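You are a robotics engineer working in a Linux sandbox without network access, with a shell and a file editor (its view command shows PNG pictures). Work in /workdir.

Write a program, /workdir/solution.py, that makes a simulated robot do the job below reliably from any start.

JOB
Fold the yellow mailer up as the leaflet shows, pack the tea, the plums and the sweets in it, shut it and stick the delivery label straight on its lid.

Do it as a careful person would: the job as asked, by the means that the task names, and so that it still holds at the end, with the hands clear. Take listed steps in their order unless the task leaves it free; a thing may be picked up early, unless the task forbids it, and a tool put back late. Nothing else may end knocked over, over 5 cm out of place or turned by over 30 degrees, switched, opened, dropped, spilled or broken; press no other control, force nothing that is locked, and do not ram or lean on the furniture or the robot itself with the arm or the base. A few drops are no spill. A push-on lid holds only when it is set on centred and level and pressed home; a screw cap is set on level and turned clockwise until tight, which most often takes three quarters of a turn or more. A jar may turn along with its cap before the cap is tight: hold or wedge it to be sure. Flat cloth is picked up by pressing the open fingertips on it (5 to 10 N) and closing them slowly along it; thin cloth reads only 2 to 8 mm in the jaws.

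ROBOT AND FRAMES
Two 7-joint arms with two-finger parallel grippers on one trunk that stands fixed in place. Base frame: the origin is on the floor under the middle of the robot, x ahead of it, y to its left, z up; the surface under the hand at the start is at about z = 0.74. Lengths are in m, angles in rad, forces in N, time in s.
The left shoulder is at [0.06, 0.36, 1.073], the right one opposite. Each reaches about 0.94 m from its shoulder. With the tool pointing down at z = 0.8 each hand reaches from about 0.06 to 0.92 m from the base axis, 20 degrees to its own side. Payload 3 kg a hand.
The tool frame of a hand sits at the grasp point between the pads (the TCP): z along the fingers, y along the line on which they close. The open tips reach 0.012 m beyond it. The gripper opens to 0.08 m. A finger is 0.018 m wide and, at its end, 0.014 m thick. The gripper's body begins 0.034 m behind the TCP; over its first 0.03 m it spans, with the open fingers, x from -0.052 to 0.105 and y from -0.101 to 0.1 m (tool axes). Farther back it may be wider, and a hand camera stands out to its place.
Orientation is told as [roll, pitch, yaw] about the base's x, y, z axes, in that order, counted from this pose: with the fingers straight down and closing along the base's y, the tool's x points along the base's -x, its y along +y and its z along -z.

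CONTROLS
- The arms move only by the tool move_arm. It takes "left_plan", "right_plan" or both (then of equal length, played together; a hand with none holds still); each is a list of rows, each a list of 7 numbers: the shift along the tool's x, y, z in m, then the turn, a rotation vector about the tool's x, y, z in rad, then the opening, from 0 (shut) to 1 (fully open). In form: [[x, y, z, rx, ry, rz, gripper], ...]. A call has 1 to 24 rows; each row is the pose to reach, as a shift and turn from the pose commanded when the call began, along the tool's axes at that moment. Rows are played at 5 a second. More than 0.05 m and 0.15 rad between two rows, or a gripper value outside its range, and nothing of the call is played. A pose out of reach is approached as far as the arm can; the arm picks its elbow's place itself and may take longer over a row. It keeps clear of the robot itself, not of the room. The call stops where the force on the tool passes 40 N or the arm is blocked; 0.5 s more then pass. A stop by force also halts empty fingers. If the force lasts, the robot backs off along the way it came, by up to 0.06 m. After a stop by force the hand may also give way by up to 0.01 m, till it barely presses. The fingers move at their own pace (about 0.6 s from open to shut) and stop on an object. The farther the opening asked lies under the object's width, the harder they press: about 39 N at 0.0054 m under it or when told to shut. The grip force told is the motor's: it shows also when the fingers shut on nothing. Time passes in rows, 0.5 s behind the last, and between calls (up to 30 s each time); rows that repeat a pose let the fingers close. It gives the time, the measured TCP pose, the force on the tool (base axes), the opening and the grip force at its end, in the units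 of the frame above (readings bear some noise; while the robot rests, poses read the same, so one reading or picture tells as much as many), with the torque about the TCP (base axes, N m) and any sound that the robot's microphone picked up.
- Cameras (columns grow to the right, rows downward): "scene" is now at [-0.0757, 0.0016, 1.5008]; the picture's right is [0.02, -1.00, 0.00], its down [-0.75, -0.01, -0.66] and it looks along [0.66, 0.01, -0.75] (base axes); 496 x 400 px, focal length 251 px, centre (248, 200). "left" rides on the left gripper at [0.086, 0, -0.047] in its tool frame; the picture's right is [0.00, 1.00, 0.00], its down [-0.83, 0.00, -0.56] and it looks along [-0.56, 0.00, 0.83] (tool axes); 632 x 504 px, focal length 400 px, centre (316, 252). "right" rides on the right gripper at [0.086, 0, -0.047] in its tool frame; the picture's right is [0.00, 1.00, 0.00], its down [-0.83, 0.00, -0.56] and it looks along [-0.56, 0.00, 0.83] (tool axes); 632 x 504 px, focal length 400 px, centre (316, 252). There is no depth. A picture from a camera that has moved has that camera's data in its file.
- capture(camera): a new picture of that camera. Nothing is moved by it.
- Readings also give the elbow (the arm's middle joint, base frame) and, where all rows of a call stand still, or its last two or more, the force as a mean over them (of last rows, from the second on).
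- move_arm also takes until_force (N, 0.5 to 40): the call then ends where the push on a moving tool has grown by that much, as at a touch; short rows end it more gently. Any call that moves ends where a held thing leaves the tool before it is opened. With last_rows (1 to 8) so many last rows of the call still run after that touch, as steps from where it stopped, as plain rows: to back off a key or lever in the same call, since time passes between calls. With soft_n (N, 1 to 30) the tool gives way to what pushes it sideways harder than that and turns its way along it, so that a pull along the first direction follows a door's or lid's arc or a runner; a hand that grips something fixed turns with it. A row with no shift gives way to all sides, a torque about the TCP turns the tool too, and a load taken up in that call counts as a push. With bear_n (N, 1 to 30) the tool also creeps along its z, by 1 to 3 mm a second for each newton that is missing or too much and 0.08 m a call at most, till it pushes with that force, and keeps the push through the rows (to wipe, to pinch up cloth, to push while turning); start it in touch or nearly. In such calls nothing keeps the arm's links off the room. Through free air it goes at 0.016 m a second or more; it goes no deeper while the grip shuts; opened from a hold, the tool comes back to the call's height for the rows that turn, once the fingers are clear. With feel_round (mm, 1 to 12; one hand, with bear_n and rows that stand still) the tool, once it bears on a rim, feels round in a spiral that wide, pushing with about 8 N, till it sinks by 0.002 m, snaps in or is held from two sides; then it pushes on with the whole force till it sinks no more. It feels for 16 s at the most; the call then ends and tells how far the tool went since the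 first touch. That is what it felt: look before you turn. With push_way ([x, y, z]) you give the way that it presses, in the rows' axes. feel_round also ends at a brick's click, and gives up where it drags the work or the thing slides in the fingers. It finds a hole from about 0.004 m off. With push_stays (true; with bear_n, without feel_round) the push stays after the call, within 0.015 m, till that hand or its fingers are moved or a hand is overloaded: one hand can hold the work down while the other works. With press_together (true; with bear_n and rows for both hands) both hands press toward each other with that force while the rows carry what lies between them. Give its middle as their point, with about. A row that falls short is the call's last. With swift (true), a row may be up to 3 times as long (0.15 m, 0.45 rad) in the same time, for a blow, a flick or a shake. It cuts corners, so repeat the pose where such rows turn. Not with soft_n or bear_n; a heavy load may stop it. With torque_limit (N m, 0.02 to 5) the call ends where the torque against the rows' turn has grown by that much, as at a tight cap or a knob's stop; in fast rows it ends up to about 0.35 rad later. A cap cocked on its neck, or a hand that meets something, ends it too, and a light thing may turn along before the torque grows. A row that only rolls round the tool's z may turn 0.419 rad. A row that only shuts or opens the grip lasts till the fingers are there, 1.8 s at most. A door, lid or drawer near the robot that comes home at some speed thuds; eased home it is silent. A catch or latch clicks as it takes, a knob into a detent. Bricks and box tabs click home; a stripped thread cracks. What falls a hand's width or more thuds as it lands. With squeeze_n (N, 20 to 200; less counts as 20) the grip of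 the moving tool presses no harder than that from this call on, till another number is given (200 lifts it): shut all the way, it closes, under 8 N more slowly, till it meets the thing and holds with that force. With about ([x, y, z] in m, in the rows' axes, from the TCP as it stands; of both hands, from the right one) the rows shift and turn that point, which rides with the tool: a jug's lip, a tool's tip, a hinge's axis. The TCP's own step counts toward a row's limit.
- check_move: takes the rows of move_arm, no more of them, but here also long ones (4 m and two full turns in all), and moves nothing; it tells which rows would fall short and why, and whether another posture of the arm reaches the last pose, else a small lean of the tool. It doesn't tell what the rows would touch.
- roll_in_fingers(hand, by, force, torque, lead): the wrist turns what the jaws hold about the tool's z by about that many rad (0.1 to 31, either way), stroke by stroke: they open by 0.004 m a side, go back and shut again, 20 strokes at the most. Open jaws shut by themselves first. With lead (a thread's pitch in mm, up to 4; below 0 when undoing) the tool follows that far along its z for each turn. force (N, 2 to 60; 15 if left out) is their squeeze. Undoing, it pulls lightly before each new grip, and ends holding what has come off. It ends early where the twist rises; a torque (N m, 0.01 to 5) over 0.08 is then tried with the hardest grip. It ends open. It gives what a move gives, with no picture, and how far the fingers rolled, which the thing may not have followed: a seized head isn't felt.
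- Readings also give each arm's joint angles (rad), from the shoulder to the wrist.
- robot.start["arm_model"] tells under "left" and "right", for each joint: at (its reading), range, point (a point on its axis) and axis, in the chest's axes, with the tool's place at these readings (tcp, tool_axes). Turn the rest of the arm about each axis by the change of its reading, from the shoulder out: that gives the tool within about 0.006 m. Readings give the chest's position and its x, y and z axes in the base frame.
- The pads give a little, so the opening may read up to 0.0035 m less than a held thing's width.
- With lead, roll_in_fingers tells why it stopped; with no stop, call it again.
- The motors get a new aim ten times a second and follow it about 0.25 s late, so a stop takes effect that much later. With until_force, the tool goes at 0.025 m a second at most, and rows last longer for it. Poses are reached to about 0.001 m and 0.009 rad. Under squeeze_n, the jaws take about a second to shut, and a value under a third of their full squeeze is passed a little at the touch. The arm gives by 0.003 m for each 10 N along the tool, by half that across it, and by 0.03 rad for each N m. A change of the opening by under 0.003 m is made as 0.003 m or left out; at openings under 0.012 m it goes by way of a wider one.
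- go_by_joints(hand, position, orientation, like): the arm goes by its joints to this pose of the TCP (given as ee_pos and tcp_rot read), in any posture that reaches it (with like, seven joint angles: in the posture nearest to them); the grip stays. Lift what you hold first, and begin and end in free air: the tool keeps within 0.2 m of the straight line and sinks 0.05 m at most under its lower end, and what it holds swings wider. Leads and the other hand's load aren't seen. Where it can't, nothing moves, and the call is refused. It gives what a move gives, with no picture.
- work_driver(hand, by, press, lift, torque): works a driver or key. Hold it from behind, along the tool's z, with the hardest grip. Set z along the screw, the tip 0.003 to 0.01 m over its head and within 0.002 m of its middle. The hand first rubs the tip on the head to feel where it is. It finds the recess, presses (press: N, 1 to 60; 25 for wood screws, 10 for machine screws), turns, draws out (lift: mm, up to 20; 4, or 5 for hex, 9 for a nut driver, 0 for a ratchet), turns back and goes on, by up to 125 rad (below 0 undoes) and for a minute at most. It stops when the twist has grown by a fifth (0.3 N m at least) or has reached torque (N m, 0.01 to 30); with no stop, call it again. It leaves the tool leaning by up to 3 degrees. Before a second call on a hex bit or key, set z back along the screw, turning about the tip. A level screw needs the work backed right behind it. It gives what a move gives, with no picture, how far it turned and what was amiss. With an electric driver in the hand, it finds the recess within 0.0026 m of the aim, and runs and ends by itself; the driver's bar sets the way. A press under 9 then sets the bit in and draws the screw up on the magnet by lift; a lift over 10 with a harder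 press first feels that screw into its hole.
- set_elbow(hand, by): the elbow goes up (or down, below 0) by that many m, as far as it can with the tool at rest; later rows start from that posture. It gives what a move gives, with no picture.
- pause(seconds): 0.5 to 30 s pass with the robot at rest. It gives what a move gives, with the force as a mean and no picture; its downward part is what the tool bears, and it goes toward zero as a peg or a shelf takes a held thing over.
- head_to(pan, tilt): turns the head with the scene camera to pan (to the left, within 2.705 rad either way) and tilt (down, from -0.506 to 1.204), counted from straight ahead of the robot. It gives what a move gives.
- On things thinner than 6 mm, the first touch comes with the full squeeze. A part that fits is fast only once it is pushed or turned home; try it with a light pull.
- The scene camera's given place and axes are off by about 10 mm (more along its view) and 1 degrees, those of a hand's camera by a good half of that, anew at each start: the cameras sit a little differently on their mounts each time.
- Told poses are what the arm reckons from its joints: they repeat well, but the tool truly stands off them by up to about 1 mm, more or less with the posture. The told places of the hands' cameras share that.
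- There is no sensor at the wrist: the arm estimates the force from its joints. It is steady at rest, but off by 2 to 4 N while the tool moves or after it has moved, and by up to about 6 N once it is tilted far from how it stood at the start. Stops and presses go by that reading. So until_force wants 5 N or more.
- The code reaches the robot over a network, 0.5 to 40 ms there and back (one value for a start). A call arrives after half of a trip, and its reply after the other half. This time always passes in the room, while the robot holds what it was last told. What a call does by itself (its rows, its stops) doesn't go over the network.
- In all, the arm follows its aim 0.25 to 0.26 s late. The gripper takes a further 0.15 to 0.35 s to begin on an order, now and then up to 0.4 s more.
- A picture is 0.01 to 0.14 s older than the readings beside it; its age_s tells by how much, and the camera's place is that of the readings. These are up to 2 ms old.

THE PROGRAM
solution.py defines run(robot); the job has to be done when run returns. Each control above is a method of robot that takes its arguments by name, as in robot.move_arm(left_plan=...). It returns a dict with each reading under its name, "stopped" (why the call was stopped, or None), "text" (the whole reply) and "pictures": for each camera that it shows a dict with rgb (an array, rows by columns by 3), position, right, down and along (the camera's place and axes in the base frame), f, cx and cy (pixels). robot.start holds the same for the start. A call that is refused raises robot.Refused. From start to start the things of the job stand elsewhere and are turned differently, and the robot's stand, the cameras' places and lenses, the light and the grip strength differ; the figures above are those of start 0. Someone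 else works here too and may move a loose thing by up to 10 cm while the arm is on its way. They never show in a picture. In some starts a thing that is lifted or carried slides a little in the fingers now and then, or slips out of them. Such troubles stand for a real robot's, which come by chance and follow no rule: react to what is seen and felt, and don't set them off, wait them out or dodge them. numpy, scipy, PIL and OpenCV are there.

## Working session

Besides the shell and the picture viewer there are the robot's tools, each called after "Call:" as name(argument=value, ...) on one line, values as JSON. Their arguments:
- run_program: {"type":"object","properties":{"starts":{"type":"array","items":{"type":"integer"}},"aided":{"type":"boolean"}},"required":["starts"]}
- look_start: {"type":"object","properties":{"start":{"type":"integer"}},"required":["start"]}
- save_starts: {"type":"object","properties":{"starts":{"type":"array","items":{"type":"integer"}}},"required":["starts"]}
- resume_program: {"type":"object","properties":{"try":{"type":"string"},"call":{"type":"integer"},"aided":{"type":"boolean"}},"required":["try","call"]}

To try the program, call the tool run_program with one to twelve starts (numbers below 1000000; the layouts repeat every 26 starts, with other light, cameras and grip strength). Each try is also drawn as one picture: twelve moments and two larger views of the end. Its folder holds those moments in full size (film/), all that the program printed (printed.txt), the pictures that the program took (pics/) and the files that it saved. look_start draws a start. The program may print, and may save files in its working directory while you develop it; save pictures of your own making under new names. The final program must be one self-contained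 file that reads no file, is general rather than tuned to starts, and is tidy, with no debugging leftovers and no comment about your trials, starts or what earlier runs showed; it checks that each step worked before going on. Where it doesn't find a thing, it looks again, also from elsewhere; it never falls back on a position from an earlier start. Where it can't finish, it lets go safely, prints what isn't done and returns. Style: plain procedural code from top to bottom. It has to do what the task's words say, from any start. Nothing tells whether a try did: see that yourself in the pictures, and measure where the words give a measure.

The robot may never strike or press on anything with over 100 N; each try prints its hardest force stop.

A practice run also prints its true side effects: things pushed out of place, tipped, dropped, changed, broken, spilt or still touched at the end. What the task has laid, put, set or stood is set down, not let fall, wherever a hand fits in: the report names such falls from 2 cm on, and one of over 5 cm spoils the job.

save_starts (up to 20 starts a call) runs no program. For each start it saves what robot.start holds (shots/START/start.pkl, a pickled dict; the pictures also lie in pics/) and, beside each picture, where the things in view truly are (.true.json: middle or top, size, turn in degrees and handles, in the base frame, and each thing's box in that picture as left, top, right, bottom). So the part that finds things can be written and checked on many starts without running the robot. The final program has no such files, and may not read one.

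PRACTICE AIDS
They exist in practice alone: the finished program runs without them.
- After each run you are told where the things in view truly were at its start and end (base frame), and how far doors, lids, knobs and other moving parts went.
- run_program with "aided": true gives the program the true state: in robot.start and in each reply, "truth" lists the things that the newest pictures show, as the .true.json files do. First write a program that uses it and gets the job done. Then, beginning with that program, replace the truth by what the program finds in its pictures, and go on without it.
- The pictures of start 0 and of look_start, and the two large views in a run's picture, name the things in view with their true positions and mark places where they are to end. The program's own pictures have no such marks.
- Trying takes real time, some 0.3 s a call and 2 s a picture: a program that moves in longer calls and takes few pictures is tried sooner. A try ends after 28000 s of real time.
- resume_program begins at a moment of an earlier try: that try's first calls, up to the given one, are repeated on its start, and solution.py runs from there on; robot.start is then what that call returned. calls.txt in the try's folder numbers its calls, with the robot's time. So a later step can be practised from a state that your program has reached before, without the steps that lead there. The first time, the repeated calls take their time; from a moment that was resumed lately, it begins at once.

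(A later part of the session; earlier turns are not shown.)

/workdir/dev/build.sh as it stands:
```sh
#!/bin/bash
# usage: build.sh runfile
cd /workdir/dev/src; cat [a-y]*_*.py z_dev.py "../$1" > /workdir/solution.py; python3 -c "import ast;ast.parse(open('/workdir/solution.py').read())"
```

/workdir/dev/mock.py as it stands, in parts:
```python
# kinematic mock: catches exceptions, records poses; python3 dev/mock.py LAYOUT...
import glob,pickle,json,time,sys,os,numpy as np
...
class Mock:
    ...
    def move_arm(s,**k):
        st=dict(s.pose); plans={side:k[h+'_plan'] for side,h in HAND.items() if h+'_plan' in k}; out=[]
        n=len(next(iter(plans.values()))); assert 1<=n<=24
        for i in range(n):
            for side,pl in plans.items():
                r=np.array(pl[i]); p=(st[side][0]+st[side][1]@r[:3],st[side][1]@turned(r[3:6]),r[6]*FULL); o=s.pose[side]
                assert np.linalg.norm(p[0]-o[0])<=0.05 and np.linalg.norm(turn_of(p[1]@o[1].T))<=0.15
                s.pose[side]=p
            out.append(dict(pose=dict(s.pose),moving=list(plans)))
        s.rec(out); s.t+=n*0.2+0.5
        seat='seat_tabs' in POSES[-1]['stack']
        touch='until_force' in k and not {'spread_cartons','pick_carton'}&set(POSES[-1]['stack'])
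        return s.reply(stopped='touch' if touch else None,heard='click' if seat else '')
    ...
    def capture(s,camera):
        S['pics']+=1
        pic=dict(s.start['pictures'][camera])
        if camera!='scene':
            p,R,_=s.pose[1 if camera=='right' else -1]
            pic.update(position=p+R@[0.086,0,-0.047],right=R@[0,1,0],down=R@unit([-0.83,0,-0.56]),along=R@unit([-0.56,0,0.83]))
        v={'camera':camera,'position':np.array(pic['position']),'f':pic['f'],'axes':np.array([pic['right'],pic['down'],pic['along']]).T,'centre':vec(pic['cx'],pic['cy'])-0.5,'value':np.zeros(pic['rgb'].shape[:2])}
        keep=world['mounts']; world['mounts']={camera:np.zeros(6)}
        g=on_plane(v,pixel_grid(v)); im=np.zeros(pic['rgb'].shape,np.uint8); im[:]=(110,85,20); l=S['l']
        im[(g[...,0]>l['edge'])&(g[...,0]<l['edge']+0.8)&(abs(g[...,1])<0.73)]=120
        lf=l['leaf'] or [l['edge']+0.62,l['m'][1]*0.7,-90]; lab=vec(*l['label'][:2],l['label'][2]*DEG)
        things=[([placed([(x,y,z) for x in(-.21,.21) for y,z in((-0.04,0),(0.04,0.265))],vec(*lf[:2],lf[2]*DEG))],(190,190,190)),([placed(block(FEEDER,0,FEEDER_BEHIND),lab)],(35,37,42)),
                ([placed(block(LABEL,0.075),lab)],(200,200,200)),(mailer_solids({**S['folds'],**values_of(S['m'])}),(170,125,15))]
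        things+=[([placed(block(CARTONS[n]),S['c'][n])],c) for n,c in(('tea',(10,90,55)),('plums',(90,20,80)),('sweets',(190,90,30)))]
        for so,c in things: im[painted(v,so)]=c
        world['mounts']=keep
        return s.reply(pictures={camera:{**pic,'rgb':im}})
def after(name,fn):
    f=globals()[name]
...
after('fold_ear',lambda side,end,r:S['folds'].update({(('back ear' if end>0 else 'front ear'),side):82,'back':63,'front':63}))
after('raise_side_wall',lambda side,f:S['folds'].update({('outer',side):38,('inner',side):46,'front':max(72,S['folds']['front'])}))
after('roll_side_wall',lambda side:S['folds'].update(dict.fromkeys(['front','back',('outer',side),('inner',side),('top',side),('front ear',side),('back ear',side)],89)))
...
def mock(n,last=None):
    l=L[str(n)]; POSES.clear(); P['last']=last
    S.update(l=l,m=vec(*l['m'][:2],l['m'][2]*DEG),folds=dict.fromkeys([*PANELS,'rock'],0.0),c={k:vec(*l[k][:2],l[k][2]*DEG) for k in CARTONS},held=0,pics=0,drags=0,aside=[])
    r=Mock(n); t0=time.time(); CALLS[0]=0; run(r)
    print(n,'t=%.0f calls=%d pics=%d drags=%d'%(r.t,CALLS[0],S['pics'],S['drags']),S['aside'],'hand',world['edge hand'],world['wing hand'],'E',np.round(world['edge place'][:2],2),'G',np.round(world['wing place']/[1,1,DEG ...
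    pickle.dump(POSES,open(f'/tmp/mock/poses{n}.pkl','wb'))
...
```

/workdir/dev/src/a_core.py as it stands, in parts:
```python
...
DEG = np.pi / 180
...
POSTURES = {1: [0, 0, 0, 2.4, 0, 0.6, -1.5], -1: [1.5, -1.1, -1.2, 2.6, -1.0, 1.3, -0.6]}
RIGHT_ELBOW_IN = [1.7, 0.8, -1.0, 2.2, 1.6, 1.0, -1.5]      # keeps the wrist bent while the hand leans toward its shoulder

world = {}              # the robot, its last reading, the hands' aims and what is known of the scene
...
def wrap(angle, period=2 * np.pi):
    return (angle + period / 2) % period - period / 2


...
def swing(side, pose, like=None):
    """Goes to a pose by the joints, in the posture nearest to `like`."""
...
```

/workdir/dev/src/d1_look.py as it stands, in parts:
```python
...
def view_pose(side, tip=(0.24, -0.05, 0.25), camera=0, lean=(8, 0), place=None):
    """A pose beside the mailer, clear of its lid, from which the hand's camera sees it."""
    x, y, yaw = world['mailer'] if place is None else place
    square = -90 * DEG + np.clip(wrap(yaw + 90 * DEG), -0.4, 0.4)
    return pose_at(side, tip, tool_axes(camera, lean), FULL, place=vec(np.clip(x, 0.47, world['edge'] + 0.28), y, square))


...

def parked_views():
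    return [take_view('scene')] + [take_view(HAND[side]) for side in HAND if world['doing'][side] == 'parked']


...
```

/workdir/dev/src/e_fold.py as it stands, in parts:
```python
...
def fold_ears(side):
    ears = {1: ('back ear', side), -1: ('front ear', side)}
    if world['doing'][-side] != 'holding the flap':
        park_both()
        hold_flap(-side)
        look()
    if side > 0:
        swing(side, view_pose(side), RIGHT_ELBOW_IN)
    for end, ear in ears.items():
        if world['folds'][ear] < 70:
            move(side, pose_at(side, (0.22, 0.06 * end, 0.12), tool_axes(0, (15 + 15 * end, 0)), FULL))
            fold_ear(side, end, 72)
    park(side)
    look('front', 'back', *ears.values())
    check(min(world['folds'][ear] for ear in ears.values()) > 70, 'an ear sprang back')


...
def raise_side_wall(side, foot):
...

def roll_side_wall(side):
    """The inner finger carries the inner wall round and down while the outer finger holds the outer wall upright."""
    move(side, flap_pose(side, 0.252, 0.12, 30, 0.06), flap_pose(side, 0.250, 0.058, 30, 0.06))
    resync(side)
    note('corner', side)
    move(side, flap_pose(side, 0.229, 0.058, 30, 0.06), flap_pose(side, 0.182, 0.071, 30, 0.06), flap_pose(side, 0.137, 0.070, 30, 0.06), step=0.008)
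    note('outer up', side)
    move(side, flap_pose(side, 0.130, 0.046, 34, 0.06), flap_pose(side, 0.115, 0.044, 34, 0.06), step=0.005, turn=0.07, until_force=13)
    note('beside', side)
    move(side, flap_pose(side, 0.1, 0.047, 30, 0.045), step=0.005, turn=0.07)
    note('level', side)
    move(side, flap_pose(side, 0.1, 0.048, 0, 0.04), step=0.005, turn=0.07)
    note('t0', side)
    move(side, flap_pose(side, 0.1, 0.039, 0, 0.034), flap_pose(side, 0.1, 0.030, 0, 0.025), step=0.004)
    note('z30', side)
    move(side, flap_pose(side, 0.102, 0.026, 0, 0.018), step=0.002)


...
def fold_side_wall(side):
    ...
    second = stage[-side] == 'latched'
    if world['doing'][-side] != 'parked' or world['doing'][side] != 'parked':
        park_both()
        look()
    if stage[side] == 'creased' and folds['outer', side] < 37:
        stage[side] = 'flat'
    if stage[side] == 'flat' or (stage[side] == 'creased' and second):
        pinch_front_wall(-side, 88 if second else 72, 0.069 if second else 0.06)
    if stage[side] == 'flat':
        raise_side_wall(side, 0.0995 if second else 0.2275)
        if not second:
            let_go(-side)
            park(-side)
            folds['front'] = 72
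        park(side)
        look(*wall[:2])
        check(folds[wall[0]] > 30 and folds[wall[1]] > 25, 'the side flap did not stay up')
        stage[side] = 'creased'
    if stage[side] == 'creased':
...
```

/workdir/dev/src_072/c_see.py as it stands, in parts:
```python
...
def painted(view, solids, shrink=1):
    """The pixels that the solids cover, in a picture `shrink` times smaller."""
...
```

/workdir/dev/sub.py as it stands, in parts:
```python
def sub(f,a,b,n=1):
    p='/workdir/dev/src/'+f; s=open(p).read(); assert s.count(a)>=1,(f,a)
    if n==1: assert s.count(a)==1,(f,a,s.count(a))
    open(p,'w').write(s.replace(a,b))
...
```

View /workdir/m1.png

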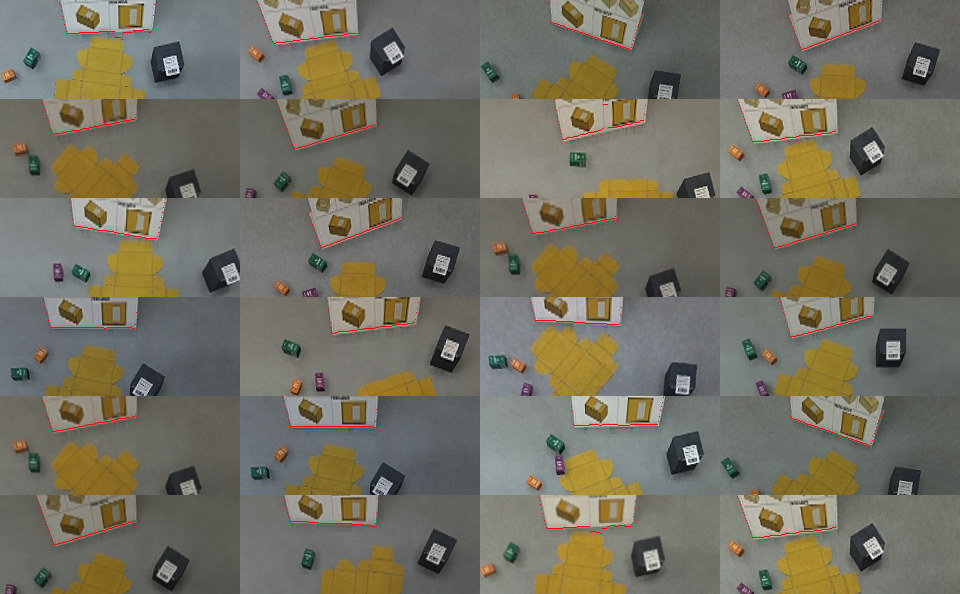

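```bash
cd /workdir && python3 - <<'E'
s=open('dev/mock.py').read()
s=s.replace("        for so,c in things: im[painted(v,so)]=c\n","        for so,c in things:\n            m=painted(v,so); im[m]=c\n            if c==(190,190,190): m[:,np.arange(m.shape[1])%6>0]=False; im[m]=110\n")
open('dev/mock.py','w').write(s)
E
(python3 dev/mock.py 23 0 2 4 5 6 7 8 9 10 11 12 13 2>&1 | grep -vE "slipped|^The mailer is") & (python3 dev/mock.py 18 3 1 14 15 16 17 19 20 21 22 24 25 2>&1 | grep -vE "slipped|^The mailer is"); wait; python3 dev/dik.py $(seq 0 25) | sed -E 's/[LR]:(park|take_label|let_all_go|draw_back|survey)\([^)]*\) ?//g'
```

```text
Once more, as touch.
Once more, as touch.
Once more, as touch.
Once more, as touch.
Not done: folding the side walls and all that follows it, as touch.
23 t=720 calls=397 pics=64 drags=1 ['tea'] hand 1 -1 E [0.44 0.12] G [  0.48   0.1  -90.  ] W [   0.53    0.14 -114.  ] 16s
Once more, as touch.
Once more, as touch.
Once more, as touch.
Once more, as touch.
Not done: folding the side walls and all that follows it, as touch.
0 t=744 calls=410 pics=67 drags=2 ['plums', 'sweets'] hand -1 -1 E [ 0.39 -0.03] G [  0.5    0.06 -90.  ] W [  0.54   0.1  -84.  ] 16s
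Once more, as touch.
Once more, as touch.
Once more, as touch.
Once more, as touch.
Not done: folding the side walls and all that follows it, as touch.
2 t=711 calls=395 pics=64 drags=1 ['plums', 'sweets'] hand -1 -1 E [ 0.44 -0.06] G [  0.48  -0.06 -90.  ] W [  0.53   0.08 -96.  ] 12s
Once more, as touch.
Once more, as touch.
Once more, as touch.
Once more, as touch.
Not done: folding the side walls and all that follows it, as touch.
4 t=765 calls=428 pics=70 drags=1 ['tea', 'plums', 'sweets'] hand 1 -1 E [0.39 0.12] G [  0.48   0.18 -84.  ] W [   0.54    0.24 -114.  ] 15s
Once more, as touch.
Once more, as touch.
Once more, as touch.
Once more, as touch.
Not done: folding the side walls and all that follows it, as touch.
5 t=682 calls=378 pics=61 drags=1 ['plums', 'sweets'] hand -1 -1 E [ 0.49 -0.03] G [  0.5    0.02 -90.  ] W [  0.5    0.02 -90.  ] 13s
Once more, as touch.
Once more, as touch.
Once more, as touch.
Once more, as touch.
Not done: folding the side walls and all that follows it, as touch.
6 t=743 calls=413 pics=67 drags=1 ['plums', 'sweets'] hand 1 -1 E [0.39 0.06] G [  0.46   0.08 -90.  ] W [   0.51    0.1  -114.  ] 15s
Once more, as touch.
Once more, as touch.
Once more, as touch.
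Once more, as touch.
Not done: folding the side walls and all that follows it, as touch.
7 t=732 calls=410 pics=67 drags=1 ['tea', 'plums', 'sweets'] hand -1 -1 E [ 0.39 -0.06] G [  0.46  -0.06 -90.  ] W [  0.56   0.02 -90.  ] 14s
Once more, as touch.
Once more, as touch.
Once more, as touch.
Once more, as touch.
Not done: folding the side walls and all that follows it, as touch.
8 t=732 calls=412 pics=68 drags=1 ['tea', 'plums', 'sweets'] hand -1 -1 E [ 0.39 -0.06] G [  0.44   0.02 -84.  ] W [  0.54   0.1  -96.  ] 13s
Once more, as touch.
Once more, as touch.
Once more, as touch.
Once more, as touch.
Not done: folding the side walls and all that follows it, as touch.
9 t=728 calls=408 pics=66 drags=1 ['tea', 'plums', 'sweets'] hand -1 -1 E [ 0.39 -0.06] G [  0.42  -0.02 -78.  ] W [  0.54   0.1  -84.  ] 13s
Once more, as touch.
Once more, as touch.
Once more, as touch.
Once more, as touch.
Not done: folding the side walls and all that follows it, as touch.
10 t=802 calls=439 pics=74 drags=4 ['tea', 'sweets'] hand 1 1 E [0.39 0.06] G [  0.5    0.08 -96.  ] W [  0.56   0.16 -96.  ] 18s
Once more, as touch.
Once more, as touch.
Once more, as touch.
Once more, as touch.
Not done: folding the side walls and all that follows it, as touch.
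11 t=819 calls=452 pics=74 drags=3 ['tea', 'plums', 'sweets'] hand 1 -1 E [0.39 0.12] G [  0.48   0.18 -90.  ] W [   0.56    0.22 -114.  ] 17s
Once more, as touch.
Once more, as touch.
Once more, as touch.
Once more, as touch.
Not done: folding the side walls and all that follows it, as touch.
12 t=867 calls=480 pics=82 drags=6 ['tea', 'plums', 'sweets'] hand -1 -1 E [ 0.44 -0.03] G [  0.47  -0.02 -90.  ] W [  0.51   0.06 -96.  ] 18s
Once more, as touch.
Once more, as touch.
Once more, as touch.
Once more, as touch.
Not done: folding the side walls and all that follows it, as touch.
13 t=727 calls=397 pics=65 drags=2 [] hand 1 -1 E [0.39 0.09] G [  0.46   0.12 -84.  ] W [  0.56   0.1  -72.  ] 16s
Once more, as touch.
Once more, as touch.
Once more, as touch.
Once more, as touch.
Not done: folding the side walls and all that follows it, as touch.
18 t=754 calls=411 pics=69 drags=3 ['tea'] hand -1 -1 E [ 0.34 -0.09] G [  0.45  -0.02 -90.  ] W [  0.56   0.14 -90.  ] 18s
Once more, as touch.
Once more, as touch.
Once more, as touch.
Once more, as touch.
Not done: folding the side walls and all that follows it, as touch.
3 t=750 calls=411 pics=66 drags=1 ['plums', 'sweets'] hand 1 -1 E [0.34 0.06] G [  0.46   0.12 -84.  ] W [   0.56    0.16 -102.  ] 15s
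Once more, as touch.
Once more, as touch.
Once more, as touch.
Once more, as touch.
Not done: folding the side walls and all that follows it, as touch.
1 t=708 calls=394 pics=64 drags=1 ['plums', 'sweets'] hand -1 -1 E [ 0.44 -0.03] G [  0.5   -0.04 -96.  ] W [  0.51  -0.02 -96.  ] 13s
Once more, as touch.
Once more, as touch.
Once more, as touch.
Once more, as touch.
Not done: folding the side walls and all that follows it, as touch.
14 t=793 calls=442 pics=74 drags=3 ['tea', 'plums', 'sweets'] hand 1 1 E [0.44 0.09] G [  0.47   0.1  -90.  ] W [   0.56    0.12 -102.  ] 15s
Once more, as touch.
Once more, as touch.
Once more, as touch.
Once more, as touch.
Not done: folding the side walls and all that follows it, as touch.
15 t=771 calls=425 pics=69 drags=2 ['plums', 'sweets'] hand -1 1 E [ 0.44 -0.06] G [  0.47  -0.04 -90.  ] W [  0.55   0.02 -90.  ] 14s
Once more, as touch.
Once more, as touch.
Once more, as touch.
Once more, as touch.
Not done: folding the side walls and all that follows it, as touch.
16 t=732 calls=412 pics=68 drags=1 ['tea', 'plums', 'sweets'] hand 1 1 E [0.39 0.12] G [   0.42    0.18 -108.  ] W [  0.48   0.2  -96.  ] 16s
Once more, as touch.
Once more, as touch.
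Once more, as touch.
Once more, as touch.
Not done: folding the side walls and all that follows it, as touch.
17 t=735 calls=413 pics=68 drags=1 ['tea', 'plums', 'sweets'] hand 1 1 E [0.34 0.21] G [   0.45    0.3  -102.  ] W [   0.46    0.32 -114.  ] 14s
Once more, as touch.
Once more, as touch.
Once more, as touch.
Once more, as touch.
Not done: folding the side walls and all that follows it, as touch.
19 t=719 calls=396 pics=66 drags=2 ['tea'] hand -1 -1 E [ 0.39 -0.03] G [   0.48    0.04 -102.  ] W [   0.56    0.12 -102.  ] 13s
Once more, as touch.
Once more, as touch.
Once more, as touch.
Once more, as touch.
Not done: folding the side walls and all that follows it, as touch.
20 t=842 calls=463 pics=79 drags=6 ['tea', 'plums', 'sweets'] hand -1 -1 E [ 0.49 -0.12] G [  0.52   0.02 -90.  ] W [  0.52   0.02 -90.  ] 15s
Once more, as touch.
Once more, as touch.
Once more, as touch.
Once more, as touch.
Not done: folding the side walls and all that follows it, as touch.
21 t=753 calls=411 pics=70 drags=4 [] hand 1 1 E [0.39 0.06] G [  0.48   0.04 -90.  ] W [  0.57   0.06 -78.  ] 14s
Once more, as touch.
Once more, as touch.
Once more, as touch.
Once more, as touch.
Not done: folding the side walls and all that follows it, as touch.
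22 t=744 calls=411 pics=68 drags=2 ['tea', 'plums'] hand 1 1 E [0.34 0.03] G [  0.45   0.18 -90.  ] W [   0.56    0.2  -108.  ] 21s
Once more, as touch.
Once more, as touch.
Once more, as touch.
Once more, as touch.
Not done: folding the side walls and all that follows it, as touch.
24 t=770 calls=419 pics=71 drags=5 ['plums'] hand -1 -1 E [ 0.49 -0.09] G [  0.52  -0.06 -90.  ] W [  0.52  -0.06 -90.  ] 19s
Once more, as touch.
Once more, as touch.
Once more, as touch.
Once more, as touch.
Not done: folding the side walls and all that follows it, as touch.
25 t=709 calls=394 pics=64 drags=1 ['tea', 'sweets'] hand 1 1 E [0.34 0.  ] G [  0.44   0.04 -90.  ] W [  0.54   0.06 -72.  ] 14s
0 L:lift_front_edge(J1 0.00 J5=-2.0)
1 L:lift_front_edge(J1 0.00 J5=-2.0) L:sweep_wing(J1 0.06 J5=-0.8)
2 L:lift_front_edge(J1 -0.00 J5=-2.0)
3 L:stand_over(J4 -0.02 J5=0.3) L:pick_carton(J4 0.01 J5=0.1) L:set_aside(J4 0.03 J5=0.0) R:pinch_front_wall(J6 0.00 J5=0.8) R:slide_mailer(J6 0.03 J5=0.8)
4 
5 L:lift_front_edge(J1 0.06 J5=-2.0)
6 R:let_go(J6 -1.36 J5=2.8) R:bend_flap(J6 -3.29 J5=2.8)
7 L:lift_front_edge(J1 -0.00 J5=-2.0)
8 L:lift_front_edge(J1 -0.00 J5=-2.1)
9 L:lift_front_edge(J1 -0.00 J5=-2.1)
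10 
11 
12 L:lift_front_edge(J1 0.01 J5=-2.0)
13 L:bear_down(J2 0.05 J5=-0.2) L:draw_walls_upright(J2 0.05 J5=-0.2)
14 
15 L:lift_front_edge(J1 0.00 J5=-2.0)
16 R:sweep_wing(J6 0.04 J5=0.9)
17 
18 L:lift_front_edge(J1 -0.00 J5=-2.2) L:pinch_front_wall(J1 0.00 J5=-2.0) L:slide_mailer(J1 0.02 J5=-2.0)
19 L:lift_front_edge(J1 0.00 J5=-2.0)
20 L:drag_mailer(J1 0.02 J5=-1.0) L:lift_front_edge(J1 0.00 J5=-2.0) L:pinch_front_wall(J1 0.06 J5=-1.8)
21 
22 R:lift_front_edge(J4 0.01 J5=0.2) R:pinch_front_wall(J4 0.01 J5=0.6) R:slide_mailer(J6 0.06 J5=0.5)
23 R:lift_flap(J6 -0.00 J5=0.6) R:bend_flap(J6 -0.00 J5=0.4)
24 L:drag_mailer(J1 0.03 J5=-1.2) L:lift_front_edge(J1 -0.00 J5=-2.0) L:fold_ear(J1 0.01 J5=-1.4) L:bear_down(J2 0.05 J5=-0.0) L:draw_walls_upright(J2 0.05 J5=-0.0)
25 L:press_card(J1 0.02 J5=-0.6) L:bear_down(J2 0.01 J5=-0.3) R:lift_front_edge(J4 0.00 J5=0.9) R:pinch_front_wall(J4 0.00 J5=1.0) L:draw_walls_upright(J2 0.01 J5=-0.3)
```

```bash
cd /workdir && python3 - <<'E'
s=open('dev/mock.py').read()
s=s.replace("{'spread_cartons','pick_carton'}","{'spread_cartons','pick_carton','roll_side_wall'}").replace("('outer',side):38","('outer',side):41")
open('dev/mock.py','w').write(s)
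exec(open('dev/sub.py').read())
sub('e_fold.py','''    if side > 0:
        swing(side, view_pose(side), RIGHT_ELBOW_IN)
''','''    prepare_to_lean(side)
''')
sub('d1_look.py','''def parked_views():''','''def prepare_to_lean(side):
    """Where the mailer's end points at the right shoulder, that elbow goes in, so that the wrist stays bent as the hand leans."""
    if side > 0 and wrap(world['mailer'][2]) < -94 * DEG:
        swing(side, view_pose(side), RIGHT_ELBOW_IN)


def parked_views():''')
sub('a_core.py',"      # keeps the wrist bent while the hand leans toward its shoulder","")
sub('e_fold.py','''    if stage[side] == 'flat':
        raise_side_wall(''','''    if stage[side] == 'flat':
        prepare_to_lean(side)
        raise_side_wall(''')
sub('e_fold.py','''        roll_side_wall(side)
        seat_tabs''','''        prepare_to_lean(side)
        roll_side_wall(side)
        seat_tabs''')
E
cat > dev/all.sh <<'E'
#!/bin/bash
# mock + differential IK for the given layouts
cd /workdir; a=("$@"); h=$(( (${#a[@]}+1)/2 ))
(python3 dev/mock.py ${a[@]:0:$h} 2>&1 | grep -E "Not done|Error|error") & (python3 dev/mock.py ${a[@]:$h} 2>&1 | grep -E "Not done|Error|error"); wait
python3 dev/dik.py "$@" | sed -E 's/[LR]:(park|take_label|let_all_go|draw_back|survey)\([^)]*\) ?//g; s/[LR]:[a-z_]*\(J[1-4] -?0\.0[0-9] [^)]*\) ?//g'
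E
chmod +x dev/all.sh; dev/all.sh $(seq 0 25)
```

```text
Not done: shutting the lid and all that follows it, as the tuck flap was not gripped.
0 R:lay_label(J3 -1.51 J5=1.0)
1 
2 
3 R:pinch_front_wall(J6 0.00 J5=0.8) R:slide_mailer(J6 0.03 J5=0.8) L:crease_tuck(J5 0.00 J5=-2.9) 
4 L:crease_tuck(J5 -0.38 J5=-2.8)
5 
6 L:crease_tuck(J5 -0.35 J5=-2.8) R:lay_label(J6 -0.76 J5=-2.8)
7 
8 
9 
10 
11 L:crease_tuck(J5 -0.39 J5=-2.8) 
12 
13 
14 
15 
16 R:sweep_wing(J6 0.04 J5=0.9) L:crease_tuck(J5 0.04 J5=-2.8)
17 R:bear_down(J5 0.05 J5=2.8) R:hold_ridge(J5 0.01 J5=2.9)
18 
19 
20 
21 R:lay_label(J6 -0.30 J5=-2.8)
22 R:slide_mailer(J6 0.06 J5=0.5) L:crease_tuck(J5 -0.41 J5=-2.8) 
23 L:crease_tuck(J5 -0.43 J5=-2.8)
24 L:lower_into_tray(J1 -0.17 J5=-1.7) 
25 
```

```bash
cd /workdir && dev/build.sh r7.py && cp -r dev/src dev/src_076
```

```text
(no output)
```

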